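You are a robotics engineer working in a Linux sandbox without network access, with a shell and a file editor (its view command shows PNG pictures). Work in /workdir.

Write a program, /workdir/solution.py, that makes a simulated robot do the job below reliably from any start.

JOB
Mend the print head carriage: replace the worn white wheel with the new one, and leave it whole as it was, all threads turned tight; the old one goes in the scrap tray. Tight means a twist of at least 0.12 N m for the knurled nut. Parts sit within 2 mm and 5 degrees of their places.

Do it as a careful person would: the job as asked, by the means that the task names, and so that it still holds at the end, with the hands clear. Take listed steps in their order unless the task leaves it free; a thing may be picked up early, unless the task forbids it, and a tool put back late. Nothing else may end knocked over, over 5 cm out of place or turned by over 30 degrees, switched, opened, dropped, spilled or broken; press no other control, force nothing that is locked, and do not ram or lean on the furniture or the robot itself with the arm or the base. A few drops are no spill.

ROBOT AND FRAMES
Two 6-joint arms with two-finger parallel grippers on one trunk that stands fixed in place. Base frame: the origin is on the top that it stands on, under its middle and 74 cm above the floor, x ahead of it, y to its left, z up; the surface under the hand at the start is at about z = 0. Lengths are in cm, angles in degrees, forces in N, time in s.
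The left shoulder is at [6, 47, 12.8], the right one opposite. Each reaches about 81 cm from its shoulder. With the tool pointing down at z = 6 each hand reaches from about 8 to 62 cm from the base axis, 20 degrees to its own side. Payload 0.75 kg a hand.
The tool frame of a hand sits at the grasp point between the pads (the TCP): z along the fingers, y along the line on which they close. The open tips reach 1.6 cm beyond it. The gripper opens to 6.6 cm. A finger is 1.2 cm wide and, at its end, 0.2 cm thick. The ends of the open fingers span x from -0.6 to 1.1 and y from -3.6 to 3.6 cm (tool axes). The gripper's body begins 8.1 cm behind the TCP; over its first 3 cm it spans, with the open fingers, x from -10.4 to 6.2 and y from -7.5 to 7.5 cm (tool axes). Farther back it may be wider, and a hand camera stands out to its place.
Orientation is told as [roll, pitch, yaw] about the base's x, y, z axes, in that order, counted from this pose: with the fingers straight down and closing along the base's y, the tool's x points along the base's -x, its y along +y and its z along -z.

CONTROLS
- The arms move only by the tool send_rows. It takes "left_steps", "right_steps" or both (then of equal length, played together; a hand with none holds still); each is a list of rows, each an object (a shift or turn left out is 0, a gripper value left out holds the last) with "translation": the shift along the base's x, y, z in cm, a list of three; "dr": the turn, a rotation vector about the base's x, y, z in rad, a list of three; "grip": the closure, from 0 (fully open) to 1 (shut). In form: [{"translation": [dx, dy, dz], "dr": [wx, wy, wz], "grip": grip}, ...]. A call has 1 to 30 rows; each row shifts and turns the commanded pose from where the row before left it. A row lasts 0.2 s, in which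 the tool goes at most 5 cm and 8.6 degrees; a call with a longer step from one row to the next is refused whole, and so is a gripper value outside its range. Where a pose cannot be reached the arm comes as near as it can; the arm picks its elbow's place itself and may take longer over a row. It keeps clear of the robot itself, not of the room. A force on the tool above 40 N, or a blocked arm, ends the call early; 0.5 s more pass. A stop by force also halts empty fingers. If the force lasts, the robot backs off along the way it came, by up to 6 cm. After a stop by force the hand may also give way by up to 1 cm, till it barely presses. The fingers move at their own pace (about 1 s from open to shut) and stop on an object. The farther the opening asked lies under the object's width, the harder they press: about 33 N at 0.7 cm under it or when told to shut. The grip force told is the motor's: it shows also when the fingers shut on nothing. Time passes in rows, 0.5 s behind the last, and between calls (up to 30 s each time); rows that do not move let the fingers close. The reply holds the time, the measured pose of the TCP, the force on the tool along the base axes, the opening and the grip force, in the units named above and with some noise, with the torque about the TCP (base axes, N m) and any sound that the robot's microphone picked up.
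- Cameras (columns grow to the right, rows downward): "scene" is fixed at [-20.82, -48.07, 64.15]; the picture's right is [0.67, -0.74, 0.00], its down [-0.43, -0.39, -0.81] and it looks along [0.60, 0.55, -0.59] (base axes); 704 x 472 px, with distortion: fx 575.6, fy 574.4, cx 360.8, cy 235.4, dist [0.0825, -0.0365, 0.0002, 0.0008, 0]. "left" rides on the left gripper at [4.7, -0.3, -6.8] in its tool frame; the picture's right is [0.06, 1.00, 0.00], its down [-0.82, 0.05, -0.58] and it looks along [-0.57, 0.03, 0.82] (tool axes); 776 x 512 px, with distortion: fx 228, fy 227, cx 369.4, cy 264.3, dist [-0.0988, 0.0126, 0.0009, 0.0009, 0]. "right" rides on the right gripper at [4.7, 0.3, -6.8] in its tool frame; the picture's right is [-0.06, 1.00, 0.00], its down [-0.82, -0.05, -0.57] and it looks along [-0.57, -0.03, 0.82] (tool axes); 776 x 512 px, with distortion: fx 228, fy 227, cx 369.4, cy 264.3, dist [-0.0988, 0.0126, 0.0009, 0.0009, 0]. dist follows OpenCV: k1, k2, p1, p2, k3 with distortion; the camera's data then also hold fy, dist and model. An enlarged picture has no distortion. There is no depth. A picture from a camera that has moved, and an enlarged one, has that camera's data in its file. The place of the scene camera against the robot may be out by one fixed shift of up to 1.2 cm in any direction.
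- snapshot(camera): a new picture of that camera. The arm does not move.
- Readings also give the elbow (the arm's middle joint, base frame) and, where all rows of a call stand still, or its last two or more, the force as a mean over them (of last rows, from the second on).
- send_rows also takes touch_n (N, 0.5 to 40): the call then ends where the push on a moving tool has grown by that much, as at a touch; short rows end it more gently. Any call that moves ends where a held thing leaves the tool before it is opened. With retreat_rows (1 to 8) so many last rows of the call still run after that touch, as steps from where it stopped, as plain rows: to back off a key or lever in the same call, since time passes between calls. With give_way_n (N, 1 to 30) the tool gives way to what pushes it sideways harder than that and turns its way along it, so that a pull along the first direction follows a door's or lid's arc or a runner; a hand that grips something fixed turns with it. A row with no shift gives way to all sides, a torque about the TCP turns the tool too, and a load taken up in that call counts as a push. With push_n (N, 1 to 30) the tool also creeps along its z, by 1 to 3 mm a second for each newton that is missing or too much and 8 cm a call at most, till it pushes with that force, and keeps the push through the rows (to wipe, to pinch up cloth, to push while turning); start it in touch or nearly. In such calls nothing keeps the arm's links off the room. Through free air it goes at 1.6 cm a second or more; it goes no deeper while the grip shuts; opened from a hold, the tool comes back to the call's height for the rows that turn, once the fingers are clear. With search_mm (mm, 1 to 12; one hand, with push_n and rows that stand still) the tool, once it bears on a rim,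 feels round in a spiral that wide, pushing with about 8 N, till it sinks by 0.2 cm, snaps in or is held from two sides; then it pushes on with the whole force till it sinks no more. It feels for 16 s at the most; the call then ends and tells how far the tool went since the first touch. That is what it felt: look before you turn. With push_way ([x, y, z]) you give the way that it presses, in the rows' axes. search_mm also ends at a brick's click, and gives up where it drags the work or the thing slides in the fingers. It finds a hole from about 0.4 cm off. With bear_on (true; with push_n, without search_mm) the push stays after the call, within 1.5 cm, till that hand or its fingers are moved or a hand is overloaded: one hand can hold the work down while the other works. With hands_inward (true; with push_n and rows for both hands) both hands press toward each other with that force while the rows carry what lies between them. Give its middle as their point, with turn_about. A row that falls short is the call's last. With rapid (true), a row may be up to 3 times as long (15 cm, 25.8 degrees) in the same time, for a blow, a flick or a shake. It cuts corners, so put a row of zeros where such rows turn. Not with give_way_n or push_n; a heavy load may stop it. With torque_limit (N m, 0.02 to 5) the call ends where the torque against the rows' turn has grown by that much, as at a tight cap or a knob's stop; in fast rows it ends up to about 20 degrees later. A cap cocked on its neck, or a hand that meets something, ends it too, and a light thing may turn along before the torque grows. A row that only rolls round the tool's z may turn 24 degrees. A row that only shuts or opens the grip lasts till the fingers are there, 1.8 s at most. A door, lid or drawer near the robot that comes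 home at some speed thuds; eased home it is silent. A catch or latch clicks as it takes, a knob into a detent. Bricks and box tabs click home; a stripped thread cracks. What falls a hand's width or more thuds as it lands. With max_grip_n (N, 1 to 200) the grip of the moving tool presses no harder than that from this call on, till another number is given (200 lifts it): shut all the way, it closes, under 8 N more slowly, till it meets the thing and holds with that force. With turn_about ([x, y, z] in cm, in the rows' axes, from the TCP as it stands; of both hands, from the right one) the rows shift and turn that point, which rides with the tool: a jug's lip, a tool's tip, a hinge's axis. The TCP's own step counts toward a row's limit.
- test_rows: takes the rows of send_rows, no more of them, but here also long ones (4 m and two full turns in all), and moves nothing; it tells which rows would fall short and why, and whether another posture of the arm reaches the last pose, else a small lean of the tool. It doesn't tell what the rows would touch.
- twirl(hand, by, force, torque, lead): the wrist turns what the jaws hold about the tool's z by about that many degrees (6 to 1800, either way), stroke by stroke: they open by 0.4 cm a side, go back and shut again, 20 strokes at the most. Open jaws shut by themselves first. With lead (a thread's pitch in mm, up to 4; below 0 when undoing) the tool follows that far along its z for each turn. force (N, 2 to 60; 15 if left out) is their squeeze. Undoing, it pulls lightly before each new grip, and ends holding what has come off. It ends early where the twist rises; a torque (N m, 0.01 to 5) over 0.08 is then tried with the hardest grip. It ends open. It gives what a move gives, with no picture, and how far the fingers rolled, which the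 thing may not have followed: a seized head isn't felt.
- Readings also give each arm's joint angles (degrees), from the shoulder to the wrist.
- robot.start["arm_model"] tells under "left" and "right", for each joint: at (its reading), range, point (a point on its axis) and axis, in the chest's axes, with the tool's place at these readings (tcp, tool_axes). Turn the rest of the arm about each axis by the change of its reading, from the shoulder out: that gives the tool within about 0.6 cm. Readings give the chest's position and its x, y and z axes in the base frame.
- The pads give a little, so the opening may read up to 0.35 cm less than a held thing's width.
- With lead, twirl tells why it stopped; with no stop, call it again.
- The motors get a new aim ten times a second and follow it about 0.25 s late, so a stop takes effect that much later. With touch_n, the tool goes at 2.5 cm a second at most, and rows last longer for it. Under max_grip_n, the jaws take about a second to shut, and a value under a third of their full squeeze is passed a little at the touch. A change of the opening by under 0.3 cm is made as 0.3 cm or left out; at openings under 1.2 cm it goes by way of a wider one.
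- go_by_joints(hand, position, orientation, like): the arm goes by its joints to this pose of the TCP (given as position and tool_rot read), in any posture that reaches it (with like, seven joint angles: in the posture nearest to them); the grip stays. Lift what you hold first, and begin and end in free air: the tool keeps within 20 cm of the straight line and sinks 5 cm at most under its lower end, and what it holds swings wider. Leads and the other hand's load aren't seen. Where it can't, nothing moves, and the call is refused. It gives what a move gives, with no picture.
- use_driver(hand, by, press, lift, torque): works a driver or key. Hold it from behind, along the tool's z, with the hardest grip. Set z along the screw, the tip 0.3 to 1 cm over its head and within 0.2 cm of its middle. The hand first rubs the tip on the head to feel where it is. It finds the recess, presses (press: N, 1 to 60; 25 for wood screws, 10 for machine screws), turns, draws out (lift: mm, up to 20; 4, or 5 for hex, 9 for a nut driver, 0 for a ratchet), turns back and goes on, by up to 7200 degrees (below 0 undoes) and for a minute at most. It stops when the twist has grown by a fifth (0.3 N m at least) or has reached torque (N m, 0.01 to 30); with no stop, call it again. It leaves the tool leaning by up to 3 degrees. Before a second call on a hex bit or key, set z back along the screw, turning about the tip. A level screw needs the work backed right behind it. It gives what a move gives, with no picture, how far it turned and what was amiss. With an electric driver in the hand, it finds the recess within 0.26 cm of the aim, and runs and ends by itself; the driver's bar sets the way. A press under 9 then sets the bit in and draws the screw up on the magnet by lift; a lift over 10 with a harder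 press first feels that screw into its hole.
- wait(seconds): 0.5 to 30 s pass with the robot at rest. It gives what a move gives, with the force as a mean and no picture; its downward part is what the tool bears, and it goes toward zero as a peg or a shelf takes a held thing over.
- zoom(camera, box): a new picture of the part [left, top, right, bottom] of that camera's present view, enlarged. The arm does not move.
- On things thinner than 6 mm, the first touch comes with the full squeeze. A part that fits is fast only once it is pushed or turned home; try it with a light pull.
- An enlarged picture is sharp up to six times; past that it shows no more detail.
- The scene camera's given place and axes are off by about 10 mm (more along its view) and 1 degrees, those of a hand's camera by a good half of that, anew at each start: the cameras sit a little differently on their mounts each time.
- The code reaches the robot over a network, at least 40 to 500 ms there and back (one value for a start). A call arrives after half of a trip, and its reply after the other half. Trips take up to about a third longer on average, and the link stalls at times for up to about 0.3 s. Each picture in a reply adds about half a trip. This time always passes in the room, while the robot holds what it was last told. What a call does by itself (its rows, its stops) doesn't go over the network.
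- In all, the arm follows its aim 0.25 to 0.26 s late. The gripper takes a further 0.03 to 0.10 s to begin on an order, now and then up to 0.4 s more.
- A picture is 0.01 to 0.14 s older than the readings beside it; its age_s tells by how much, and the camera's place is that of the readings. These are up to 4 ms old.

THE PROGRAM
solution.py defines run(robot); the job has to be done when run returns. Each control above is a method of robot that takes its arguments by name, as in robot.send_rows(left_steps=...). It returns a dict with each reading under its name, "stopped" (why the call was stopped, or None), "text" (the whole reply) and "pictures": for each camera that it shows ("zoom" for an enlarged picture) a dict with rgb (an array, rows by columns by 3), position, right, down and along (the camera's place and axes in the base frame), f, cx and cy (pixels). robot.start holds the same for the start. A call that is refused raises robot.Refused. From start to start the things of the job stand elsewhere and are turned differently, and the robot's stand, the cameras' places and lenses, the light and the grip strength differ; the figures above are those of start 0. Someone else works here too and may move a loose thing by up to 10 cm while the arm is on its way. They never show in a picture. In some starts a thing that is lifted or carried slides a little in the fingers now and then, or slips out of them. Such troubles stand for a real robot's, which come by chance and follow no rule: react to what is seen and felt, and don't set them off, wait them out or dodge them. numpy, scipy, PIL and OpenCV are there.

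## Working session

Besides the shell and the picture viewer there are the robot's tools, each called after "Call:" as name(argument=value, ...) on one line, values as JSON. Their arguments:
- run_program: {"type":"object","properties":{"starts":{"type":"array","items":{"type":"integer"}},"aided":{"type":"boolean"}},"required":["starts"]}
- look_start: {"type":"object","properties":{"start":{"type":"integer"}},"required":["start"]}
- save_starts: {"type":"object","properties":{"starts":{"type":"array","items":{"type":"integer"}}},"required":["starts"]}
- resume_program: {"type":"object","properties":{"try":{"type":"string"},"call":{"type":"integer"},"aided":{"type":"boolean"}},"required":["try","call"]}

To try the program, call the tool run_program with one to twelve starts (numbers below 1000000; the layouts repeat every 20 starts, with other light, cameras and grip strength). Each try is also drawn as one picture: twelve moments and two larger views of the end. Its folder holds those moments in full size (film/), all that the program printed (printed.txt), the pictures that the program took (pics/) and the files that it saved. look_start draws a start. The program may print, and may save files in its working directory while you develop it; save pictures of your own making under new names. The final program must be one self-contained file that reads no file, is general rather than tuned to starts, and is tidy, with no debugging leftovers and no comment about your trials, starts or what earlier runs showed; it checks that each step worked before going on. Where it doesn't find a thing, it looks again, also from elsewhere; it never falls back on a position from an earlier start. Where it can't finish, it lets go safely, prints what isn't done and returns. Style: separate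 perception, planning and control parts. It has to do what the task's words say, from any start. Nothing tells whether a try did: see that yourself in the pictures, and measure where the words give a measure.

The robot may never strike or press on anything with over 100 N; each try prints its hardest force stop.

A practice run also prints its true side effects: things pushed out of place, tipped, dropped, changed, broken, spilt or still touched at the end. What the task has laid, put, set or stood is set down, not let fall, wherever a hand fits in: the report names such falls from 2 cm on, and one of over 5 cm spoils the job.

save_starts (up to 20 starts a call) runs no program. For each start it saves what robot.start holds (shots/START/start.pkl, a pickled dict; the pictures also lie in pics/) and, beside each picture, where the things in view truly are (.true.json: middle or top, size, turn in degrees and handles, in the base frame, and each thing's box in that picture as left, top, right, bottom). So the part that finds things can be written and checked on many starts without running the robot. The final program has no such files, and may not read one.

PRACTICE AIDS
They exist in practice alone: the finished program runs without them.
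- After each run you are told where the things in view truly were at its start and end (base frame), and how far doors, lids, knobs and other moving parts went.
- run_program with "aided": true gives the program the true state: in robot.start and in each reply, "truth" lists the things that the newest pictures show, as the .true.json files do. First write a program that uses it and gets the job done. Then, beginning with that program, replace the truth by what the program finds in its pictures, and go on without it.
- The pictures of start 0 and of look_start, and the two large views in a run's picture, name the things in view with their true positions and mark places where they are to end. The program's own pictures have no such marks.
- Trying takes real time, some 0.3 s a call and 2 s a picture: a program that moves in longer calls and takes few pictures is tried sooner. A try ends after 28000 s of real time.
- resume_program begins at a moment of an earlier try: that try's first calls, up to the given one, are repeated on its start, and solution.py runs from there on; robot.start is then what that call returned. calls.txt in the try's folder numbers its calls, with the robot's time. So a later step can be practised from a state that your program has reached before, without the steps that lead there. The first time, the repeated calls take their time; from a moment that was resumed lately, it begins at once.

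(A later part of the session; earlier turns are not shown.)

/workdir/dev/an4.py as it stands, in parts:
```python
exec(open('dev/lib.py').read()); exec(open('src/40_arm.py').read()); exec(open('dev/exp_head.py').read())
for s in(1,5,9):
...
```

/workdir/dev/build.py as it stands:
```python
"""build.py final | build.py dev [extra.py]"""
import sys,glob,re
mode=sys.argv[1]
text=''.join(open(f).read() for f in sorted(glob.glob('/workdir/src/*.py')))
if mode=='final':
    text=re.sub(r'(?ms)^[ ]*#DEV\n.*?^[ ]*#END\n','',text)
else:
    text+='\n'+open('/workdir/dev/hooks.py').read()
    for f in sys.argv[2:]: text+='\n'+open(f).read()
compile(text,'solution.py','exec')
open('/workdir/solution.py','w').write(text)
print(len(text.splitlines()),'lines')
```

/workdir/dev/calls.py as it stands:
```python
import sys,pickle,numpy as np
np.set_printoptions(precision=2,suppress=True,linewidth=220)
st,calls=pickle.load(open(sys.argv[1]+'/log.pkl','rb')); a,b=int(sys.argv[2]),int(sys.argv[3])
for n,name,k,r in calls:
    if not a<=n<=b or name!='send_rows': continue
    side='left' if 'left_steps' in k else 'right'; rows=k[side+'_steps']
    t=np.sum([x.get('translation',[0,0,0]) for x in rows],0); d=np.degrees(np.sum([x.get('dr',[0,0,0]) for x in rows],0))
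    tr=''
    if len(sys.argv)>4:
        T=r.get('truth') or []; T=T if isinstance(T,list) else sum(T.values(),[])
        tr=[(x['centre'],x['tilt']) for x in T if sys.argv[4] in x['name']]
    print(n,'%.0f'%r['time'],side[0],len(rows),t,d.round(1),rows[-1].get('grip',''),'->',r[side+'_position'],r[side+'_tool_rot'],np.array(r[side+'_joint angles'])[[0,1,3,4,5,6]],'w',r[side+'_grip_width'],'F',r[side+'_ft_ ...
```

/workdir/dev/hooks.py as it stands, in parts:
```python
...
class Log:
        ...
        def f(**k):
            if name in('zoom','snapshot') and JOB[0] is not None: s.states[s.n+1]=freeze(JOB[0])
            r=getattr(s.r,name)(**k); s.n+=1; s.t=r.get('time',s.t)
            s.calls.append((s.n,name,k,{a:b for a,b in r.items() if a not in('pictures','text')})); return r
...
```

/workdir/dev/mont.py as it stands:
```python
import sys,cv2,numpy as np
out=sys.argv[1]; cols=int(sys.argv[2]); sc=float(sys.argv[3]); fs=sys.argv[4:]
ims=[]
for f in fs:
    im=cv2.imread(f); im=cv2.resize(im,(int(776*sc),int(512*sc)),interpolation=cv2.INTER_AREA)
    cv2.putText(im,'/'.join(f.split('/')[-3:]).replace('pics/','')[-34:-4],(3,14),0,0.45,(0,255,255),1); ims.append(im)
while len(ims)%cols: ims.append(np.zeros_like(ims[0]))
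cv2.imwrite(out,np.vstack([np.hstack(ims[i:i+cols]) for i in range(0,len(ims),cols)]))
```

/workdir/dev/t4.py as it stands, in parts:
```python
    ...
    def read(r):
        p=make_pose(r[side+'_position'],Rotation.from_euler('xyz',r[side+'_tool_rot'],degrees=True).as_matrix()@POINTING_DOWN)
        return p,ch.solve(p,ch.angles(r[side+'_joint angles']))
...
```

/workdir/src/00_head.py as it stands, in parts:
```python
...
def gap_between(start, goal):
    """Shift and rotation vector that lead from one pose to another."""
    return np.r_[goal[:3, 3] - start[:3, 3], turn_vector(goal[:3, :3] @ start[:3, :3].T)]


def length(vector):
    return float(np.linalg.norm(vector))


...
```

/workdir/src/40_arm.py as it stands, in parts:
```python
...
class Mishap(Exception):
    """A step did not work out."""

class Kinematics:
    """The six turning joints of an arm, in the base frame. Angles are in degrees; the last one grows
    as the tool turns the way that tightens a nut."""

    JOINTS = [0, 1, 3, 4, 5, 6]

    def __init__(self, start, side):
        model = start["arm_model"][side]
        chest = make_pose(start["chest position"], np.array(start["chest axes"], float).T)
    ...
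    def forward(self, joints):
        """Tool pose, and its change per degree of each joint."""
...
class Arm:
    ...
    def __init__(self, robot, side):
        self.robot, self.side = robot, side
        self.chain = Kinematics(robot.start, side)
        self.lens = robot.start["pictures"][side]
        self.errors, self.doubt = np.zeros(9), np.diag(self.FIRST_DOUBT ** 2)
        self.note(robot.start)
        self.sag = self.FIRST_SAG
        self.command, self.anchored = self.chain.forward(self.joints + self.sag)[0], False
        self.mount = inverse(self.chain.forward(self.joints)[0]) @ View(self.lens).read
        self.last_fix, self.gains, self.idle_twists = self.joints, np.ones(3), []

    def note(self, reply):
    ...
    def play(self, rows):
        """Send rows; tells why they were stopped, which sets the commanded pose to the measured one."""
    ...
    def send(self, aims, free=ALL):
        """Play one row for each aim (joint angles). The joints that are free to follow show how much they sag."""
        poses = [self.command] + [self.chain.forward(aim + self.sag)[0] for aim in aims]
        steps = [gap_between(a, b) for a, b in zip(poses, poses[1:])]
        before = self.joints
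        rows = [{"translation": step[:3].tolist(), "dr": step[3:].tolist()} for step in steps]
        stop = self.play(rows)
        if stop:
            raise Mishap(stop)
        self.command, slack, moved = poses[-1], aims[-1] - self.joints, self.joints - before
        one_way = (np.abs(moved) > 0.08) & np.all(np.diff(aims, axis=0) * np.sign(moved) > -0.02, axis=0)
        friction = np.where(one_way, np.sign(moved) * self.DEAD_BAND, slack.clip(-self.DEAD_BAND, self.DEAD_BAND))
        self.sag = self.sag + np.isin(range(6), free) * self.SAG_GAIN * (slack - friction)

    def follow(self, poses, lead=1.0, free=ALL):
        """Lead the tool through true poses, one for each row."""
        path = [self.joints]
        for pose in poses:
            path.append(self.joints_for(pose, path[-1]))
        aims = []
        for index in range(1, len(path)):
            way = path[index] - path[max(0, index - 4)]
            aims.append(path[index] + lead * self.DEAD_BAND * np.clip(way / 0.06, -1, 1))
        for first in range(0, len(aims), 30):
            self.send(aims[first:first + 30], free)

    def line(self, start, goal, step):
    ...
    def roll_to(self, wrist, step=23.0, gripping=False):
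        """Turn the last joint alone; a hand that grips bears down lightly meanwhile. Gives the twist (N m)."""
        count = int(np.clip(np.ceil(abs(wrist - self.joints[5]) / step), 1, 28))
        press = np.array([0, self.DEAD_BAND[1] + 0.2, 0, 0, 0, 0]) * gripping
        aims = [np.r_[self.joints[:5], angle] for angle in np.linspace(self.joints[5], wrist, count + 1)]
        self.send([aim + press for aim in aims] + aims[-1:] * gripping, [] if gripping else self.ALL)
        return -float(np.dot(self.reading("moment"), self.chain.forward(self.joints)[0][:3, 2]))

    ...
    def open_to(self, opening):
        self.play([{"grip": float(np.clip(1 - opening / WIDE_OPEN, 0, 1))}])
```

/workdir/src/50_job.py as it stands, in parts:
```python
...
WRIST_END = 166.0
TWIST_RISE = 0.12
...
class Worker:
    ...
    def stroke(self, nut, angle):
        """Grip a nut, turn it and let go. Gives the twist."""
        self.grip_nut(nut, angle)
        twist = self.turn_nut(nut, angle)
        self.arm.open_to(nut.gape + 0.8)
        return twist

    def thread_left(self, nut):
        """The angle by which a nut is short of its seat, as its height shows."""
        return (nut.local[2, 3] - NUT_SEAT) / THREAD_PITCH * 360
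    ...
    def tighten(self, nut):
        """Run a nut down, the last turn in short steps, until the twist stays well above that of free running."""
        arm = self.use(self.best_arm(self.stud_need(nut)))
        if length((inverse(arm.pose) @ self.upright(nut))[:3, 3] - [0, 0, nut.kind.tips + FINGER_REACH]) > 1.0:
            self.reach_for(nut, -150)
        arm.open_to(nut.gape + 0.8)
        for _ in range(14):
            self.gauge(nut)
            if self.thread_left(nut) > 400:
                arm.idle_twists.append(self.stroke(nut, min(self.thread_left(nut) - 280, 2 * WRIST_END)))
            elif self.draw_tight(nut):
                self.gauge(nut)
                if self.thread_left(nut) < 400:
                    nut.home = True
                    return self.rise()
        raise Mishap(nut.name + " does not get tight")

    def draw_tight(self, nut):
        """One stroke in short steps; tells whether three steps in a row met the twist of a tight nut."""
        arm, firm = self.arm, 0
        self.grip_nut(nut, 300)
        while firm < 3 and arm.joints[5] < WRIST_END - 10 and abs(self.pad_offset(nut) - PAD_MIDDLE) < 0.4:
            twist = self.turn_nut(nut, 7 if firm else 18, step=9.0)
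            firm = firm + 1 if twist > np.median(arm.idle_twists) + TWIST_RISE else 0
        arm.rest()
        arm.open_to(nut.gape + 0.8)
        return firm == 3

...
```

```bash
cd /workdir && python3 - <<'E'
p='src/40_arm.py'; s=open(p).read()
s=s.replace("        self.last_fix, self.gains, self.idle_twists = self.joints, np.ones(3), []\n","        self.last_fix, self.gains = self.joints, np.ones(3)\n")
old=s[s.index("        poses = [self.command] + [self.chain"):s.index("        one_way = ")]
new='''        poses = [self.command] + [self.chain.forward(aim + self.sag)[0] for aim in aims]
        rows = [row for start, goal in zip(poses, poses[1:]) for row in rows_between(start, goal)]
        before = self.joints
        for first in range(0, len(rows), 30):
            stop = self.play(rows[first:first + 30])
            if stop:
                raise Mishap(stop)
        self.command, slack, moved = poses[-1], aims[-1] - self.joints, self.joints - before
'''
s=s.replace(old,new)
s=s.replace('''        for first in range(0, len(aims), 30):
            self.send(aims[first:first + 30], free)
''','''        self.send(aims, free)
''')
s=s.replace("count = int(np.clip(np.ceil(abs(wrist - self.joints[5]) / step), 1, 28))","count = int(max(np.ceil(abs(wrist - self.joints[5]) / step), 1))")
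s=s.replace('''class Kinematics:''','''def rows_between(start, goal):
    """As few rows as may lead from one commanded pose to another."""
    gap = gap_between(start, goal)
    rolling = length(gap[:3]) < 1e-4 and length(goal[:3, 2] - start[:3, 2]) < 1e-5
    count = int(max(1, np.ceil(length(gap[:3]) / 4.9), np.ceil(np.degrees(length(gap[3:])) / (23.5 if rolling else 8.5))))
    return [{"translation": (gap[:3] / count).tolist(), "dr": (gap[3:] / count).tolist()}] * count


class Kinematics:''')
open(p,'w').write(s)
p='src/50_job.py'; s=open(p).read()
s=s.replace('''        arm.open_to(nut.gape + 0.8)
        for _ in range(14):
''','''        arm.open_to(nut.gape + 0.8)
        arm.roll_to(-WRIST_END)
        idle = [arm.roll_to(angle - WRIST_END) for angle in (8, 16, 24)]
        for _ in range(14):
''')
s=s.replace("arm.idle_twists.append(","idle.append(").replace("elif self.draw_tight(nut):","elif self.draw_tight(nut, np.median(idle) + TWIST_RISE):")
s=s.replace('''    def draw_tight(self, nut):
        """One stroke in short steps; tells whether three steps in a row met the twist of a tight nut."""''','''    def draw_tight(self, nut, firm_twist):
        """One stroke in short steps; tells whether three steps in a row met a firm twist."""''')
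s=s.replace("if twist > np.median(arm.idle_twists) + TWIST_RISE else 0","if twist > firm_twist else 0")
open(p,'w').write(s)
E
python3 dev/build.py dev
```

```text
1877 lines
```

Call:
run_program(starts=[5,1,9,40], aided=true)

```text
start 5: the program ran to its end; ended at 1253 s after 872 calls; force stops 0; side effects: none; picture: runs/017_start5/film.png
truly, at the start (base frame, cm): wheel middle [32.5, -9.0, 0.5], turned -155.0 degrees; wheel middle [27.0, 2.6, 6.0], turned -90.0 degrees; wheel middle [27.0, -2.6, 6.0], turned -90.0 degrees; wheel brace middle [24.0, 0.0, 7.4], turned -90.0 degrees; knurled nut middle [21.0, 0.0, 9.1], turned -90.0 degrees; knurled nut middle [27.0, 2.6, 9.1], turned -90.0 degrees; knurled nut middle [27.0, -2.6, 9.1], turned -90.0 degrees; worn white wheel middle [21.0, 0.0, 6.0], turned -90.0 degrees; scrap top [25.4, 12.3, 0.4], turned 172.0 degrees; scrap tray middle [25.4, 12.3, 1.1], turned 172.0 degrees; carriage leaflet middle [52.0, 4.7, 13.3], turned -81.0 degrees; spare print head middle [24.0, 0.0, 5.3], turned -90.0 degrees; motor pinion middle [29.0, -37.0, 0.7], turned -90.0 degrees; belt pulley middle [36.5, -37.5, 0.7], turned -90.0 degrees; double gear middle [21.0, -36.0, 1.2], turned -90.0 degrees; output gear middle [30.0, -45.0, 2.0], turned -90.0 degrees
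truly, at the end (base frame, cm): wheel middle [21.0, 0.0, 6.0], turned -106.0 degrees; wheel middle [27.0, 2.5, 6.0], turned -89.0 degrees; wheel middle [27.0, -2.6, 6.0], turned -90.0 degrees; wheel brace middle [24.0, 0.0, 7.4], turned -91.0 degrees; knurled nut middle [21.0, 0.0, 9.1], turned -54.0 degrees; knurled nut middle [27.0, 2.6, 9.1], turned -132.0 degrees; knurled nut middle [27.0, -2.6, 9.1], turned -106.0 degrees; worn white wheel middle [25.7, 12.2, 0.9], turned 7.0 degrees; scrap top [25.4, 12.3, 0.4], turned 172.0 degrees; double gear middle [21.0, -36.0, 1.2], turned -90.0 degrees; double gear middle [21.0, -45.0, 1.2], turned -90.0 degrees; motor pinion middle [29.0, -37.0, 0.7], turned -90.0 degrees; motor shaft middle [22.5, -56.4, 6.9], turned to -0.0 degrees (shut 0.0, open 360.0); output gear middle [30.0, -45.0, 2.0], turned -90.0 degrees; belt pulley middle [36.5, -37.5, 0.7], turned -90.0 degrees; gearbox frame middle [22.5, -62.0, 6.1], turned -90.0 degrees
truly, parts that move: motor shaft turns from 0 (shut) to 360 (open) degrees: -0 at the start, -0 to -0 on the way, -0 at the end
Trouble (take off nut 1): the fingers did not close on nut 1
Trouble (take off nut 3): nut 3 does not come loose
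Trouble (pick up the new wheel): the new wheel is not where it was
The wheel is replaced and the nuts are tight.

start 1: the program ran to its end; ended at 1265 s after 807 calls; force stops 0; side effects: none; picture: runs/017_start1/film.png
truly, at the start (base frame, cm): wheel middle [12.6, -15.8, 0.5], turned 82.0 degrees; wheel middle [27.0, 2.6, 6.0], turned -90.0 degrees; wheel middle [27.0, -2.6, 6.0], turned -90.0 degrees; wheel brace middle [24.0, 0.0, 7.4], turned -90.0 degrees; knurled nut middle [21.0, 0.0, 9.1], turned -90.0 degrees; knurled nut middle [27.0, 2.6, 9.1], turned -90.0 degrees; knurled nut middle [27.0, -2.6, 9.1], turned -90.0 degrees; worn white wheel middle [21.0, 0.0, 6.0], turned -90.0 degrees; scrap top [31.0, 11.8, 0.4], turned 10.0 degrees; scrap tray middle [31.0, 11.8, 1.1], turned 10.0 degrees; spare print head middle [24.0, 0.0, 5.3], turned -90.0 degrees; carriage leaflet middle [53.0, -9.3, 13.3], turned -89.0 degrees; motor pinion middle [29.0, -37.0, 0.7], turned -90.0 degrees; double gear middle [21.0, -36.0, 1.2], turned -90.0 degrees; belt pulley middle [36.5, -37.5, 0.7], turned -90.0 degrees; output gear middle [30.0, -45.0, 2.0], turned -90.0 degrees
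truly, at the end (base frame, cm): wheel middle [21.0, 0.0, 6.0], turned 48.0 degrees; wheel middle [27.0, 2.6, 6.0], turned -89.0 degrees; wheel middle [26.9, -2.6, 6.0], turned -90.0 degrees; wheel brace middle [24.0, 0.0, 7.4], turned -90.0 degrees; knurled nut middle [21.0, 0.0, 9.1], turned -94.0 degrees; knurled nut middle [27.0, 2.6, 9.1], turned 103.0 degrees; knurled nut middle [27.0, -2.6, 9.1], turned -74.0 degrees; worn white wheel middle [30.9, 11.5, 0.9], turned -19.0 degrees; scrap top [31.0, 11.8, 0.4], turned 10.0 degrees; double gear middle [21.0, -36.0, 1.2], turned -90.0 degrees; double gear middle [21.0, -45.0, 1.2], turned -90.0 degrees; motor pinion middle [29.0, -37.0, 0.7], turned -90.0 degrees; motor shaft middle [22.5, -56.4, 6.9], turned to -0.0 degrees (shut 0.0, open 360.0); output gear middle [30.0, -45.0, 2.0], turned -90.0 degrees; belt pulley middle [36.5, -37.5, 0.7], turned -90.0 degrees; ball bearing middle [38.0, -45.5, 0.5], turned -90.0 degrees
truly, parts that move: motor shaft turns from 0 (shut) to 360 (open) degrees: -0 at the start, -0 to -0 on the way, -0 at the end
Trouble (scrap the worn wheel): the scrap tray is nowhere to be seen
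The wheel is replaced and the nuts are tight.

start 9: the program ran to its end; ended at 667 s after 451 calls; force stops 0; side effects: none; picture: runs/017_start9/film.png
truly, at the start (base frame, cm): wheel middle [21.3, -15.1, 0.5], turned 164.0 degrees; wheel middle [27.0, 2.6, 6.0], turned -90.0 degrees; wheel middle [27.0, -2.6, 6.0], turned -90.0 degrees; wheel brace middle [24.0, 0.0, 7.4], turned -90.0 degrees; knurled nut middle [21.0, 0.0, 9.1], turned -90.0 degrees; knurled nut middle [27.0, 2.6, 9.1], turned -90.0 degrees; knurled nut middle [27.0, -2.6, 9.1], turned -90.0 degrees; worn white wheel middle [21.0, 0.0, 6.0], turned -90.0 degrees; scrap top [26.4, 12.4, 0.4], turned 173.0 degrees; spare print head middle [24.0, 0.0, 5.3], turned -90.0 degrees; scrap tray middle [26.4, 12.4, 1.1], turned 173.0 degrees; carriage leaflet middle [52.8, -0.9, 13.3], turned -93.0 degrees; motor pinion middle [29.0, -37.0, 0.7], turned -90.0 degrees; belt pulley middle [36.5, -37.5, 0.7], turned -90.0 degrees; double gear middle [21.0, -36.0, 1.2], turned -90.0 degrees; output gear middle [30.0, -45.0, 2.0], turned -90.0 degrees
truly, at the end (base frame, cm): wheel middle [21.3, -15.1, 0.5], turned 164.0 degrees; wheel middle [27.0, 2.5, 6.0], turned -90.0 degrees; wheel middle [27.0, -2.6, 6.0], turned -90.0 degrees; wheel brace middle [14.7, 21.5, 0.9], turned -90.0 degrees; knurled nut middle [15.3, -11.7, 0.7], turned 76.0 degrees; knurled nut middle [14.0, 11.8, 0.7], turned 15.0 degrees; knurled nut middle [28.5, -14.2, 0.7], turned 75.0 degrees; worn white wheel middle [26.7, 12.3, 0.9], turned -7.0 degrees; scrap top [26.6, 12.3, 0.4], turned 173.0 degrees; double gear middle [21.0, -36.0, 1.2], turned -90.0 degrees; double gear middle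 [21.0, -45.0, 1.2], turned -90.0 degrees; motor pinion middle [29.0, -37.0, 0.7], turned -90.0 degrees; motor shaft middle [22.5, -56.4, 6.9], turned to -0.0 degrees (shut 0.0, open 360.0); output gear middle [30.0, -45.0, 2.0], turned -90.0 degrees; belt pulley middle [36.5, -37.5, 0.7], turned -90.0 degrees; gearbox frame middle [22.5, -62.0, 6.1], turned -90.0 degrees
truly, parts that move: motor shaft turns from 0 (shut) to 360 (open) degrees: -0 at the start, -0 to -0 on the way, -0 at the end
Trouble (scrap the worn wheel): the worn wheel is not seen in the tray
Trouble (pick up the worn wheel): the worn wheel is not where it was
Trouble (pick up the worn wheel): the worn wheel is not where it was
Trouble (pick up the worn wheel): the worn wheel is not where it was
Trouble (pick up the worn wheel): the worn wheel is not where it was
Trouble (pick up the worn wheel): the worn wheel is not where it was
Not done: the worn wheel is not in the scrap tray; the new wheel is not on the carriage but on the table; the brace is not on the carriage but on the table; nut 1 is not on the carriage but on the table; nut 2 is not on the carriage but on the table; nut 3 is not on the carriage but on the table

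start 40: the program ran to its end; ended at 1067 s after 730 calls; force stops 0; side effects: none; picture: runs/017_start40/film.png
truly, at the start (base frame, cm): wheel middle [22.4, -24.5, 0.5], turned 137.0 degrees; wheel middle [27.0, -7.4, 6.0], turned -90.0 degrees; wheel middle [27.0, -12.6, 6.0], turned -90.0 degrees; wheel brace middle [24.0, -10.0, 7.4], turned -90.0 degrees; knurled nut middle [21.0, -10.0, 9.1], turned -90.0 degrees; knurled nut middle [27.0, -7.4, 9.1], turned -90.0 degrees; knurled nut middle [27.0, -12.6, 9.1], turned -90.0 degrees; worn white wheel middle [21.0, -10.0, 6.0], turned -90.0 degrees; scrap top [37.1, -7.6, 0.4], turned 36.0 degrees; spare print head middle [24.0, -10.0, 5.3], turned -90.0 degrees; motor pinion middle [29.0, -47.0, 0.7], turned -90.0 degrees; belt pulley middle [36.5, -47.5, 0.7], turned -90.0 degrees; double gear middle [21.0, -46.0, 1.2], turned -90.0 degrees; scrap tray middle [37.1, -7.6, 1.1], turned 36.0 degrees; output gear middle [30.0, -55.0, 2.0], turned -90.0 degrees; double gear middle [21.0, -55.0, 1.2], turned -90.0 degrees
truly, at the end (base frame, cm): wheel middle [21.1, -9.9, 6.0], turned -134.0 degrees; wheel middle [27.0, -7.4, 6.0], turned -90.0 degrees; wheel middle [27.0, -12.5, 6.0], turned -91.0 degrees; wheel brace middle [24.0, -10.0, 7.4], turned -90.0 degrees; knurled nut middle [21.0, -10.0, 9.1], turned 88.0 degrees; knurled nut middle [27.0, -7.4, 9.1], turned 146.0 degrees; knurled nut middle [27.0, -12.6, 9.1], turned -160.0 degrees; worn white wheel middle [37.2, -7.5, 0.9], turned -172.0 degrees; scrap top [37.1, -7.6, 0.4], turned 36.0 degrees; double gear middle [21.0, -46.0, 1.2], turned -90.0 degrees; double gear middle [21.0, -55.0, 1.2], turned -90.0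 degrees; belt pulley middle [36.5, -47.5, 0.7], turned -90.0 degrees; output gear middle [30.0, -55.0, 2.0], turned -90.0 degrees; spare print head middle [24.0, -10.0, 5.3], turned -90.0 degrees; motor shaft middle [22.5, -66.4, 6.9], turned to -0.0 degrees (shut 0.0, open 360.0); ball bearing middle [38.0, -55.5, 0.5], turned -90.0 degrees
truly, parts that move: motor shaft turns from 0 (shut) to 360 (open) degrees: -0 at the start, -0 to -0 on the way, -0 at the end
The wheel is replaced and the nuts are tight.
```

```bash
cd /workdir; cat > dev/steps.py <<'E'
import sys,re
# one line per step: calls used, and the troubles
for d in sys.argv[1:]:
    L=[l for l in open(d+'/notes.txt') if ' === ' in l or 'TROUBLE' in l or ' stop ' in l or 'Traceback' in l]
    print(d.split('/')[-1],' | '.join(re.sub(r'^(\d+) \d+s (=== )?',r'\1 ',l.strip()).replace('the ','').replace('take off','off').replace('set aside','aside') for l in L))
E
python3 dev/steps.py runs/017_*; awk '/=== put on nut 1/{f=1} /=== pick up nut 2/{f=0} f' runs/017_start40/notes.txt | cut -c1-170
```

```text
017_start1 26 find new wheel | 29 off nut 1 | 100 aside nut 1 | 110 off nut 2 | 192 aside nut 2 | 202 off nut 3 | 271 aside nut 3 | 282 off brace | 314 aside brace | 324 pick out match of new wheel | 327 off worn wheel | 363 scrap worn wheel | 385 TROUBLE scrap worn wheel scrap tray is nowhere to be seen | 386 scrap worn wheel | 410 pick up new wheel | 424 put on new wheel | 451 seat new wheel | 453 pick up brace | 467 put on brace | 488 seat brace | 490 pick up nut 1 | 502 put on nut 1 | 512 tighten nut 1 | 598 pick up nut 2 | 610 put on nut 2 | 622 tighten nut 2 | 690 pick up nut 3 | 703 put on nut 3 | 721 tighten nut 3 | 807 end
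017_start40 32 find new wheel | 35 off nut 1 | 105 aside nut 1 | 115 off nut 2 | 186 aside nut 2 | 196 off nut 3 | 268 aside nut 3 | 278 off brace | 312 aside brace | 322 pick out match of new wheel | 325 off worn wheel | 359 scrap worn wheel | 371 pick up new wheel | 382 put on new wheel | 399 seat new wheel | 401 pick up brace | 413 put on brace | 428 seat brace | 430 pick up nut 1 | 442 put on nut 1 | 453 tighten nut 1 | 519 pick up nut 2 | 530 put on nut 2 | 547 tighten nut 2 | 615 pick up nut 3 | 626 put on nut 3 | 647 tighten nut 3 | 730 end
017_start5 26 find new wheel | 29 off nut 1 | 45 TROUBLE off nut 1 fingers did not close on nut 1 | 47 off nut 1 | 127 aside nut 1 | 137 off nut 2 | 205 aside nut 2 | 215 off nut 3 | 321 TROUBLE off nut 3 nut 3 does not come loose | 322 off nut 3 | 352 aside nut 3 | 362 off brace | 391 aside brace | 401 pick out match of new wheel | 404 off worn wheel | 443 scrap worn wheel | 455 pick up new wheel | 461 TROUBLE pick up new wheel new wheel is not where it was | 462 find new wheel | 467 pick up new wheel | 481 put on new wheel | 497 seat new wheel | 499 pick up brace | 513 put on brace | 538 seat brace | 540 pick up nut 1 | 552 put on nut 1 | 566 tighten nut 1 | 651 pick up nut 2 | 663 put on nut 2 | 681 tighten nut 2 | 763 pick up nut 3 | 776 put on nut 3 | 785 tighten nut 3 | 872 end
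017_start9 32 find new wheel | 35 off nut 1 | 115 aside nut 1 | 125 off nut 2 | 204 aside nut 2 | 214 off nut 3 | 300 aside nut 3 | 311 off brace | 342 aside brace | 353 pick out match of new wheel | 356 off worn wheel | 392 scrap worn wheel | 404 TROUBLE scrap worn wheel worn wheel is not seen in tray | 405 find worn wheel | 409 pick up worn wheel | 413 TROUBLE pick up worn wheel worn wheel is not where it was | 414 find worn wheel | 418 pick up worn wheel | 422 TROUBLE pick up worn wheel worn wheel is not where it was | 423 find worn wheel | 427 pick up worn wheel | 431 TROUBLE pick up worn wheel worn wheel is not where it was | 432 find worn wheel | 436 pick up worn wheel | 440 TROUBLE pick up worn wheel worn wheel is not where it was | 441 find worn wheel | 445 pick up worn wheel | 449 TROUBLE pick up worn wheel worn wheel is not where it was | 451 end
442 629s === put on nut 1
446 634s inspect 0.98 0.97 inn [ 0.6  0.  -0.4 -0.1  0.3  0.1] car [ 0.2  0.3  0.1 -0.1  0.  -0. ] up 0.04
447 634s held nut 1 0.75 144 [-0.4  0.   0.9  0.3  1.4 -0. ] [0.16 0.   2.21] 1.45
450 638s over 0.04 [-0.4 -0.3 -0.8  0.2 -0.   0. ] <d nut [21.0, -9.9, 10.5] y90.0 t1>
451 640s   in [-0.1 -0.1 -5.3 -0.6  0.2  0.1] <d nut [21.0, -9.9, 9.7] y90.0 t2>
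451 640s   end [ 0.   0.2  1.4 -0.6  0.2  0. ] <d nut [21.0, -9.9, 9.7] y90.0 t2>
453 642s === tighten nut 1
459 648s inspect 0.98 0.97 inn [ 0.7  0.1  0.3  0.1  0.4 -0.3] car [ 0.2  0.4  0.1 -0.1  0.   0.3] up 0.02
459 648s seated nut 1 1.00 54 [-0.   -0.    0.48] 0.07
464 657s turn 330 twist 0.13 1.94 (2, array([ 0.23, -0.  ,  1.18])) [0.24 0.05 1.13] <d nut [21.0, -10.0, 9.5] y121.0 t0> 
466 658s inspect 0.97 0.92 inn [ 0.3  0.1  0.6 -0.2  0.2 -0. ] car [-0.5  0.5  0.2  0.   0.  -0.1] up 0.06
466 658s seated nut 1 0.94 72 [-0.   -0.    0.42] 0.11
470 669s turn 332 twist 0.11 1.94 (1, array([ 0.14, -0.04,  1.11])) [ 0.16 -0.02  1.08] <d nut [21.0, -10.0, 9.4] y152.0 t0> 
472 670s inspect 0.98 0.88 inn [-0.   0.2  0.4 -0.1  0.2  0. ] car [-0.4  0.5  0.2  0.   0.  -0.1] up 0.07
472 670s seated nut 1 0.91 69 [-0.01 -0.    0.35] 0.12
479 684s turn 331 twist 0.08 1.94 (4, array([ 0.18, -0.01,  1.14])) [0.13 0.01 1.12] <d nut [21.0, -9.9, 9.3] y-176.0 t0> 
481 685s inspect 0.97 0.85 inn [ 0.1  0.1  0.1 -0.1  0.2  0. ] car [-0.5  0.4  0.2 -0.   0.  -0.1] up 0.08
481 685s seated nut 1 0.89 68 [-0.01 -0.    0.28] 0.12
484 695s turn 332 twist 0.06 1.94 (0, array([ 0.1 , -0.  ,  1.11])) [0.06 0.01 1.06] <d nut [21.0, -9.9, 9.2] y-147.0 t0> 
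486 696s inspect 0.94 0.86 inn [ 0.3  0.   0.2 -0.1  0.1 -0. ] car [-0.5  0.4  0.1 -0.   0.  -0.1] up 0.04
486 696s seated nut 1 0.92 69 [-0.01 -0.    0.21] 0.13
494 711s turn 331 twist 0.09 1.94 (5, array([0.19, 0.02, 1.04])) [0.17 0.02 1.06] <d nut [21.0, -10.0, 9.2] y-117.0 t0> 
496 713s inspect 0.98 0.83 inn [ 0.5  0.2  0.  -0.1  0.2  0. ] car [-0.4  0.3  0.2 -0.   0.  -0.2] up 0.09
496 713s seated nut 1 0.89 67 [-0.01 -0.    0.15] 0.09
499 723s turn 331 twist 0.04 1.94 (0, array([ 0.18, -0.03,  1.06])) [0.15 0.   1.01] <d nut [21.0, -10.0, 9.1] y-87.0 t0> 
501 724s inspect 0.98 0.86 inn [ 0.1 -0.1  0.2 -0.1  0.2  0. ] car [-0.3  0.3  0.1 -0.  -0.  -0.3] up 0.06
501 724s seated nut 1 0.88 61 [-0.01 -0.    0.07] 0.08
504 732s turn 18 twist 0.13 1.94 (0, array([ 0.15, -0.01,  1.05])) [ 0.15 -0.02  1.05] <d nut [21.0, -10.0, 9.1] y-105.0 t0> 
505 733s turn 18 twist 0.12 1.94 (0, array([ 0.15, -0.01,  1.05])) [ 0.14 -0.03  1.05] <d nut [21.0, -10.0, 9.1] y-122.0 t0> 
506 735s turn 18 twist 0.11 1.94 (0, array([ 0.15, -0.01,  1.05])) [ 0.12 -0.05  1.04] <d nut [21.0, -10.0, 9.1] y-140.0 t0> 
507 736s turn 18 twist 0.11 1.94 (0, array([ 0.15, -0.01,  1.05])) [ 0.09 -0.07  1.04] <d nut [21.0, -10.0, 9.1] y-158.0 t0> 
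508 738s turn 18 twist 0.08 1.94 (0, array([ 0.15, -0.01,  1.05])) [ 0.07 -0.08  1.03] <d nut [21.0, -10.0, 9.1] y-176.0 t0> 
509 739s turn 18 twist 0.06 1.94 (0, array([ 0.15, -0.01,  1.05])) [ 0.04 -0.07  1.03] <d nut [21.0, -10.0, 9.1] y166.0 t0> 
510 741s turn 18 twist 0.11 1.94 (0, array([ 0.15, -0.01,  1.05])) [ 0.04 -0.04  1.05] <d nut [21.0, -10.0, 9.1] y149.0 t0> 
511 742s turn 18 twist 0.10 1.94 (0, array([ 0.15, -0.01,  1.05])) [ 0.02 -0.02  1.06] <d nut [21.0, -10.0, 9.1] y131.0 t0> 
512 744s turn 17 twist 0.12 1.94 (0, array([ 0.15, -0.01,  1.05])) [-0.01 -0.01  1.05] <d nut [21.0, -10.0, 9.1] y113.0 t0> 
513 745s turn 18 twist 0.27 1.94 (0, array([ 0.15, -0.01,  1.05])) [-0.04  0.04  1.05] <d nut [21.0, -10.0, 9.1] y98.0 t0> 
514 747s turn 6 twist 0.33 1.94 (0, array([ 0.15, -0.01,  1.05])) [-0.05  0.05  1.05] <d nut [21.0, -10.0, 9.1] y93.0 t0> 
515 748s turn 6 twist 0.35 1.94 (0, array([ 0.15, -0.01,  1.05])) [-0.05  0.05  1.05] <d nut [21.0, -10.0, 9.1] y88.0 t0> 
518 750s inspect 0.99 0.86 inn [-0.5 -0.  -0.3  0.3 -0.2  0. ] car [-0.6 -0.4  0.2 -0.  -0.1 -0.2] up 0.08
518 750s seated nut 1 1.00 67 [-0.01  0.    0.03] 0.09
```

```bash
cd /workdir && cat > dev/tight.py <<'E'
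import sys,re
for d in sys.argv[1:]:
    cur=None; out=[]
    for l in open(d+'/notes.txt'):
        if '===' in l:
            if cur: 
                T=[x for x in cur if x[0]>30]; S=[x for x in cur if x[0]<=30]
                print(d[5:],name,'big',' '.join('%.2f'%x[1] for x in T),'| n',len(S),' '.join('%d:%.2f(x%.2f y%s t%s)'%x for x in S[-5:]),'z',z)
            cur=[] if 'tighten' in l else None; name=l.split('===')[1].strip()[-1]
        m=re.search(r' turn (-?\d+) twist (\S+) .*\) \[ ?(\S+) .*?(y(\S+) t(\d+)>)? *$',l)
        if m and cur is not None: cur.append((int(m[1]),float(m[2]),float(m[3]),m[5] and m[5][:-2],m[6]))
        m=re.search(r'seated nut.*\s(\S+) ?\] \S+$',l)
        if m: z=m[1]
E
python3 dev/tight.py runs/017_*; sed -n '/=== take off nut 1/,/TROUBLE/p' runs/017_start5/notes.txt | head -12| cut -c1-170;  sed -n '/^215 .*=== take off nut 3/,/=== set aside/p' runs/017_start5/notes.txt | grep -v inspect| cut -c1-170
```

```text
017_start1 1 big 0.14 0.09 0.10 0.11 0.07 | n 30 18:0.09(x0.14 y-54 t0) 17:0.18(x0.11 y-72 t0) 17:0.31(x0.08 y-89 t0) 6:0.45(x0.09 y-94 t0) 6:0.40(x0.09 y-94 t0) z 0.01
017_start1 2 big 0.10 0.10 0.13 0.10 0.08 0.11 | n 13 18:0.13(x-0.03 y-27 t1) 18:0.10(x-0.01 y-45 t0) 17:0.26(x0.02 y-62 t0) 6:0.25(x0.04 y-68 t0) 6:0.33(x0.05 y-74 t0) z 0.01
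017_start1 3 big 0.12 0.12 0.10 0.11 0.11 0.11 | n 21 18:0.11(x0.04 y132 t0) 17:0.13(x0.03 y114 t0) 17:0.35(x0.08 y104 t0) 6:0.27(x0.05 y103 t0) 6:0.24(x0.05 y103 t0) z -0.02
017_start40 1 big 0.13 0.11 0.08 0.06 0.09 0.04 | n 12 18:0.10(x0.02 y131 t0) 17:0.12(x-0.01 y113 t0) 18:0.27(x-0.04 y98 t0) 6:0.33(x-0.05 y93 t0) 6:0.35(x-0.05 y88 t0) z 0.03
017_start40 2 big 0.12 0.12 0.07 0.12 0.08 0.05 | n 12 18:0.14(x-0.03 y-125 t0) 17:0.18(x-0.04 y-142 t0) 17:0.23(x-0.04 y-155 t0) 6:0.24(x-0.10 y-157 t0) 6:0.34(x-0.13 y-161 t0) z -0.01
017_start40 3 big 0.10 0.11 0.06 0.09 0.14 0.12 | n 18 17:0.17(x0.07 y-175 t2) 18:0.20(x0.00 y167 t2) 17:0.33(x-0.04 y151 t3) 6:0.33(x-0.06 y146 t3) 7:0.21(x-0.12 y146 t3) z 0.03
017_start5 1 big 0.15 0.11 0.09 0.14 0.11 | n 31 18:0.16(x0.05 y-12 t1) 18:0.08(x-0.01 y-29 t2) 17:0.25(x-0.01 y-45 t2) 6:0.27(x0.04 y-49 t1) 6:0.33(x0.04 y-54 t1) z -0.01
017_start5 2 big 0.10 0.12 0.14 0.16 0.11 0.14 | n 22 18:0.12(x0.06 y-71 t0) 11:0.17(x0.05 y-82 t0) 17:0.29(x0.17 y-99 t0) 6:0.29(x0.17 y-105 t0) 6:0.45(x0.24 y-106 t0) z 0.
017_start5 3 big 0.16 0.15 0.11 0.11 0.11 | n 31 18:0.12(x0.12 y-86 t0) 18:0.16(x0.12 y-104 t0) 17:0.33(x0.09 y-121 t0) 6:0.34(x0.11 y-126 t0) 6:0.39(x0.11 y-132 t0) z 0.01
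29 26s === take off nut 1
32 32s inspect 1.00 0.98 inn [ 3.  -1.5 -3.6  0.2  0.5 -0.2] car [-0.2 -0.1  0.1 -0.  -0.1  0.1] up 0.04
32 32s seated nut 1 0.98 59 [-0.02  0.    0.  ] 0.10
37 39s turn -45 twist -0.14 1.94 (1, array([0.08, 0.01, 0.9 ])) [ 0.09 -0.04  0.87] <d nut [21.0, 0.0, 9.1] y-46.0 t0> 
44 46s shut nut 1 0.00 23.30
45 47s TROUBLE take off nut 1 the fingers did not close on nut 1
47 49s === take off nut 1
50 52s inspect 1.00 0.98 inn [ 0.7 -0.4 -0.1  0.2  0.3 -0. ] car [-0.1  0.3  0.  -0.  -0.1  0. ] up 0.05
50 52s seated nut 1 0.96 53 [-0.01  0.    0.01] 0.10
57 61s turn -45 twist -0.08 1.98 (1, array([0.18, 0.04, 1.05])) [0.16 0.02 1.05] <d nut [21.0, 0.0, 9.1] y-23.0 t0> 
64 72s turn -331 twist -0.10 1.94 (0, array([0.16, 0.04, 1.  ])) [0.21 0.03 0.94] <d nut [21.0, 0.0, 9.1] y-50.0 t0> 
72 86s turn -331 twist -0.11 1.94 (4, array([0.15, 0.08, 0.94])) [0.14 0.03 0.89] <d nut [21.0, 0.0, 9.2] y-78.0 t0> 
215 303s === take off nut 3
220 319s seated nut 3 0.91 64 [ 0. -0.  0.] 0.06
228 329s turn -45 twist -0.13 1.94 (2, array([0.16, 0.01, 1.04])) [0.27 0.01 1.01] <d nut [27.0, 2.6, 9.1] y-60.0 t0> 
236 340s turn -331 twist -0.12 1.94 (4, array([0.19, 0.01, 1.17])) [ 0.14 -0.04  1.09] <d nut [27.0, 2.6, 9.1] y-92.0 t0> 
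241 351s turn -331 twist -0.10 1.94 (1, array([ 0.12, -0.  ,  1.18])) [0.05 0.02 1.15] <d nut [27.0, 2.6, 9.2] y-123.0 t0> 
248 364s turn -332 twist -0.09 1.94 (3, array([0.29, 0.01, 1.19])) [ 0.25 -0.05  1.2 ] <d nut [27.0, 2.6, 9.3] y-152.0 t0> 
253 375s turn -331 twist -0.11 1.94 (1, array([ 0.21, -0.05,  1.12])) [0.17 0.   1.12] <d nut [27.0, 2.6, 9.4] y178.0 t0> 
255 377s seated nut 3 0.55 36 [ 0.   -0.01  0.21] 0.10
262 390s turn -331 twist -0.10 1.94 (4, array([0.1 , 0.02, 0.97])) [0.11 0.08 0.96] <d nut [27.0, 2.6, 9.4] y149.0 t0> 
268 402s turn -330 twist -0.11 1.94 (2, array([0.13, 0.02, 0.97])) [0.15 0.03 0.92] <d nut [27.0, 2.6, 9.5] y118.0 t0> 
275 415s turn -331 twist -0.14 1.94 (3, array([ 0.16, -0.  ,  1.2 ])) [0.13 0.05 1.18] <d nut [27.0, 2.5, 9.5] y88.0 t1> 
282 428s turn -331 twist -0.07 1.94 (3, array([0.16, 0.01, 1.1 ])) [0.17 0.06 1.03] <d nut [27.0, 2.6, 9.5] y58.0 t0> 
284 429s seated nut 3 0.52 34 [ 0.01 -0.    0.38] 0.20
290 441s turn -331 twist -0.10 1.94 (3, array([ 0.2 , -0.04,  1.15])) [0.16 0.02 1.08] <d nut [27.0, 2.5, 9.5] y29.0 t0> 
295 453s turn -331 twist -0.07 1.94 (1, array([ 0.05, -0.06,  1.14])) [0.03 0.06 1.13] <d nut [27.0, 2.5, 9.5] y0.0 t0> 
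297 454s seated nut 3 0.64 42 [-0.01 -0.02  0.36] 0.18
304 467s turn -331 twist -0.10 1.94 (4, array([0.32, 0.03, 1.03])) [ 0.26 -0.01  0.95] <d nut [27.0, 2.5, 9.5] y-29.0 t1> 
309 478s turn -332 twist -0.09 1.94 (1, array([ 0.2 , -0.1 ,  0.96])) [ 0.14 -0.04  0.93] <d nut [27.0, 2.5, 9.5] y-60.0 t1> 
311 479s seated nut 3 0.57 37 [-0.   -0.02  0.36] 0.19
315 490s turn -330 twist -0.08 1.94 (1, array([ 0.17, -0.08,  1.08])) [0.1  0.04 1.  ] <d nut [27.0, 2.5, 9.5] y-93.0 t0> 
319 500s turn -332 twist -0.11 1.94 (0, array([0.12, 0.06, 1.05])) [0.1 0.1 1. ] <d nut [27.1, 2.6, 9.5] y-120.0 t0> 
321 501s seated nut 3 0.51 33 [-0.   -0.01  0.36] 0.13
321 501s TROUBLE take off nut 3 nut 3 does not come loose
322 503s === take off nut 3
326 514s seated nut 3 0.94 60 [ 0.01 -0.02  0.41] 0.25
333 525s turn -331 twist -0.10 1.94 (1, array([0.22, 0.03, 1.06])) [ 0.22 -0.02  1.03] <d nut [27.0, 2.6, 9.5] y-150.0 t0> 
340 538s turn -331 twist -0.08 1.98 (3, array([0.1 , 0.04, 1.13])) [0.09 0.02 1.15] <d nut [27.0, 2.6, 9.6] y-176.0 t0> 
342 539s seated nut 3 0.58 38 [0.01 0.   0.43] 0.15
348 545s   up 9.38 [-0.3  0.1 -0.  -0.5 -0.1  0. ]
350 546s   up 9.90 [-0.3 -0.3 -0.  -0.3 -0.  -0. ]
352 547s   up 10.23 [ 0.2 -0.1 -0.  -0.1 -0.   0. ]
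352 547s === set aside nut 3
```

```bash
cd /workdir && python3 dev/calls.py runs/017_start5 35 45 | cut -c1-200; python3 dev/mont.py view/a.png 2 1 runs/017_start5/v0255_inspect.jpg runs/017_start5/v0284_inspect.jpg runs/017_start5/v0461_examine.jpg runs/017_start9/v0404_examine.jpg; sed -n '/^455 /,/^467 /p' runs/017_start5/notes.txt | cut -c1-170;  sed -n '/^392 /,/^413 /p' runs/017_start9/notes.txt | cut -c1-170; sed -n '/^363 /,/^410 /p' runs/017_start1/notes.txt | cut -c1-170
```

```text
35 35 r 1 [0.18 0.21 0.6 ] [1.4 0.2 0.7]  -> [21.21, -0.75, 10.53] [-3.5, 1.6, -77.8] [ 70.2  28.2  73.3   3.9  79.  147.2] w 3.19 F [2.1, 6.3, 1.3]   
36 36 r 1 [0 0 0] [0. 0. 0.] 1.0 -> [21.22, -0.7, 10.52] [-3.4, 1.8, -77.7] [ 70.2  28.2  73.3   3.9  78.8 147.1] w 1.94 F [1.7, 6.4, 2.6]   
37 39 r 8 [0.15 0.07 0.03] [ 2.9 -1.6 44.5]  -> [21.3, -0.64, 10.5] [-0.9, 3.7, -33.1] [ 70.2  28.2  73.3   4.   78.5 102.4] w 1.94 F [1.5, 5.9, 1.9]   
38 40 r 1 [0 0 0] [0. 0. 0.] 0.3872727272727273 -> [21.31, -0.67, 10.45] [-0.8, 3.7, -32.8] [ 70.2  28.2  73.5   3.9  78.3 102.1] w 4.03 F [2.5, 7.6, 2.2]   
39 41 r 4 [ 0.09  0.03 -0.07] [ -2.9   3.1 -63.9]  -> [21.25, -0.18, 10.73] [-3.4, 2.3, -95.4] [ 70.4  27.9  73.5   4.   77.2 164.9] w 4.07 F [2.4, 10.5, 1.9]   
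40 42 r 2 [-0.08 -0.26 -0.69] [-2.2  0.2  0.8]  -> [21.14, -0.59, 10.53] [-3.4, 0.4, -95.5] [ 70.5  28.5  72.8   3.5  79.1 165.3] w 4.03 F [-1.7, -4.0, 0.5]   
41 43 r 1 [ 0.18 -0.2   0.35] [ 0.2 -0.4  0.8]  -> [21.14, -0.62, 10.52] [-3.2, 0.3, -95.2] [ 70.6  28.5  72.8   3.3  79.2 165.2] w 4.03 F [-0.4, 4.4, 1.0]   
42 44 r 1 [-0.01 -0.05 -0.01] [-0.2 -0.1 -1. ]  -> [21.18, -0.64, 10.51] [-3.0, 0.2, -95.1] [ 70.7  28.5  72.8   3.   79.2 165.1] w 4.03 F [1.6, 6.5, 1.1]   
43 45 r 1 [0.03 0.06 0.27] [-0.  -0.1 -0. ]  -> [21.2, -0.7, 10.58] [-3.0, 0.0, -95.1] [ 70.7  28.5  72.7   2.9  79.5 165.2] w 4.03 F [-0.5, 0.3, -1.2]   
44 46 r 1 [0 0 0] [0. 0. 0.] 1.0 -> [21.12, -0.67, 10.67] [-3.0, 0.0, -95.3] [ 70.7  28.5  72.5   3.   79.7 165.4] w 0.0 F [-0.3, 1.9, 1.7]   
45 47 r 1 [0 0 0] [0. 0. 0.] 0.5084848484848485 -> [21.08, -0.69, 10.68] [-3.1, -0.1, -95.3] [ 70.7  28.5  72.5   3.   79.8 165.5] w 3.19 F [-0.2, 4.2, 1.8]   
455 656s examine the worn wheel 1.00 122 [25.58 12.38  0.48]
455 656s === pick up the new wheel
458 660s scan [32.25 -8.66] tray None
459 660s examine the new wheel 0.89 180 [32.42 -8.66  0.12]
461 664s examine failed the new wheel []
461 664s TROUBLE pick up the new wheel the new wheel is not where it was
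462 666s === find the new wheel
466 675s scan [32.42 -8.66] tray None
467 675s examine the new wheel 1.00 171 [ 28.59 -12.16   0.21]
392 593s inspect 1.00 0.90 inn [-0.2  0.1  0.7 -0.2 -0.2  0. ] car [-0.6  0.1  0.  -0.   0.  -0.1] up 0.05
392 593s   up 10.19 [-0.  -0.6 -0.  -0.1  0.   0.2]
392 593s === scrap the worn wheel
394 596s scan [26.81 12.5 ] tray [26.68 12.88]
396 598s scan [26.68 12.88] tray None
397 598s held the worn wheel 1.00 205 [ 0.2 -0.  -0.3  0.4  0.  -0. ] [ 0.3  -0.    1.61] 0.50
397 598s lay the worn wheel left [26.73 13.17  2.01] 81.03 0.50 room 1.08 spare 19.00
400 607s down [ 0.9 -1.9  1.  -0.4 -0.1  0.1] <wheel [26.6, 12.4, 0.9] y-7.0 t0>
404 611s examine the worn wheel 0.34 41 [26.78 12.47  0.64]
404 611s examine failed the worn wheel [array([26.87, 12.62,  0.4 ])]
404 611s TROUBLE scrap the worn wheel the worn wheel is not seen in the tray
405 614s === find the worn wheel
408 618s scan [26.77 12.67] tray [26.7  12.67]
409 618s examine the worn wheel 0.90 88 [26.85 12.65  0.46]
409 618s === pick up the worn wheel
412 622s scan [26.85 12.65] tray [26.69 12.72]
413 622s examine the worn wheel 0.29 36 [26.95 12.67  0.13]
363 567s inspect 0.96 0.92 inn [-0.2 -0.5  1.3 -0.2 -0.2  0.1] car [-0.  -0.2  0.  -0.   0.1  0. ] up 0.05
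363 567s   up 9.91 [ 0.2 -1.2  0.  -0.5 -0.2  0.1]
363 567s === scrap the worn wheel
365 570s scan [30.73 11.96] tray None
367 573s scan [39.73 11.96] tray None
369 576s scan [30.73 20.96] tray None
371 578s scan [21.73 11.96] tray None
373 582s scan [30.73  2.96] tray None
375 584s scan [34. 10.] tray None
377 587s scan [16. 10.] tray None
379 591s scan [34. 30.] tray None
381 596s scan [ 34. -10.] tray None
383 601s scan [16. 30.] tray None
385 605s scan [ 16. -10.] tray None
385 605s TROUBLE scrap the worn wheel the scrap tray is nowhere to be seen
386 607s === scrap the worn wheel
388 610s scan [30.73 11.96] tray None
390 612s scan [39.73 11.96] tray None
392 615s scan [30.73 20.96] tray None
394 618s scan [21.73 11.96] tray None
396 621s scan [30.73  2.96] tray None
398 623s scan [34. 10.] tray [30.65 11.38]
400 626s scan [30.65 11.38] tray None
401 626s held the worn wheel 0.95 191 [-1.3  0.   0.2  0.  -0.6 -0. ] [0.13 0.   1.73] 0.89
401 626s lay the worn wheel left [30.73 11.52  2.12] 67.13 0.89 room 1.00 spare 16.34
406 636s down [ 1.5 -2.3  2.5 -1.  -0.6 -0.1] <wheel [30.9, 11.5, 0.9] y-19.0 t0>
410 640s examine the worn wheel 0.98 118 [30.79 11.06  0.63]
```

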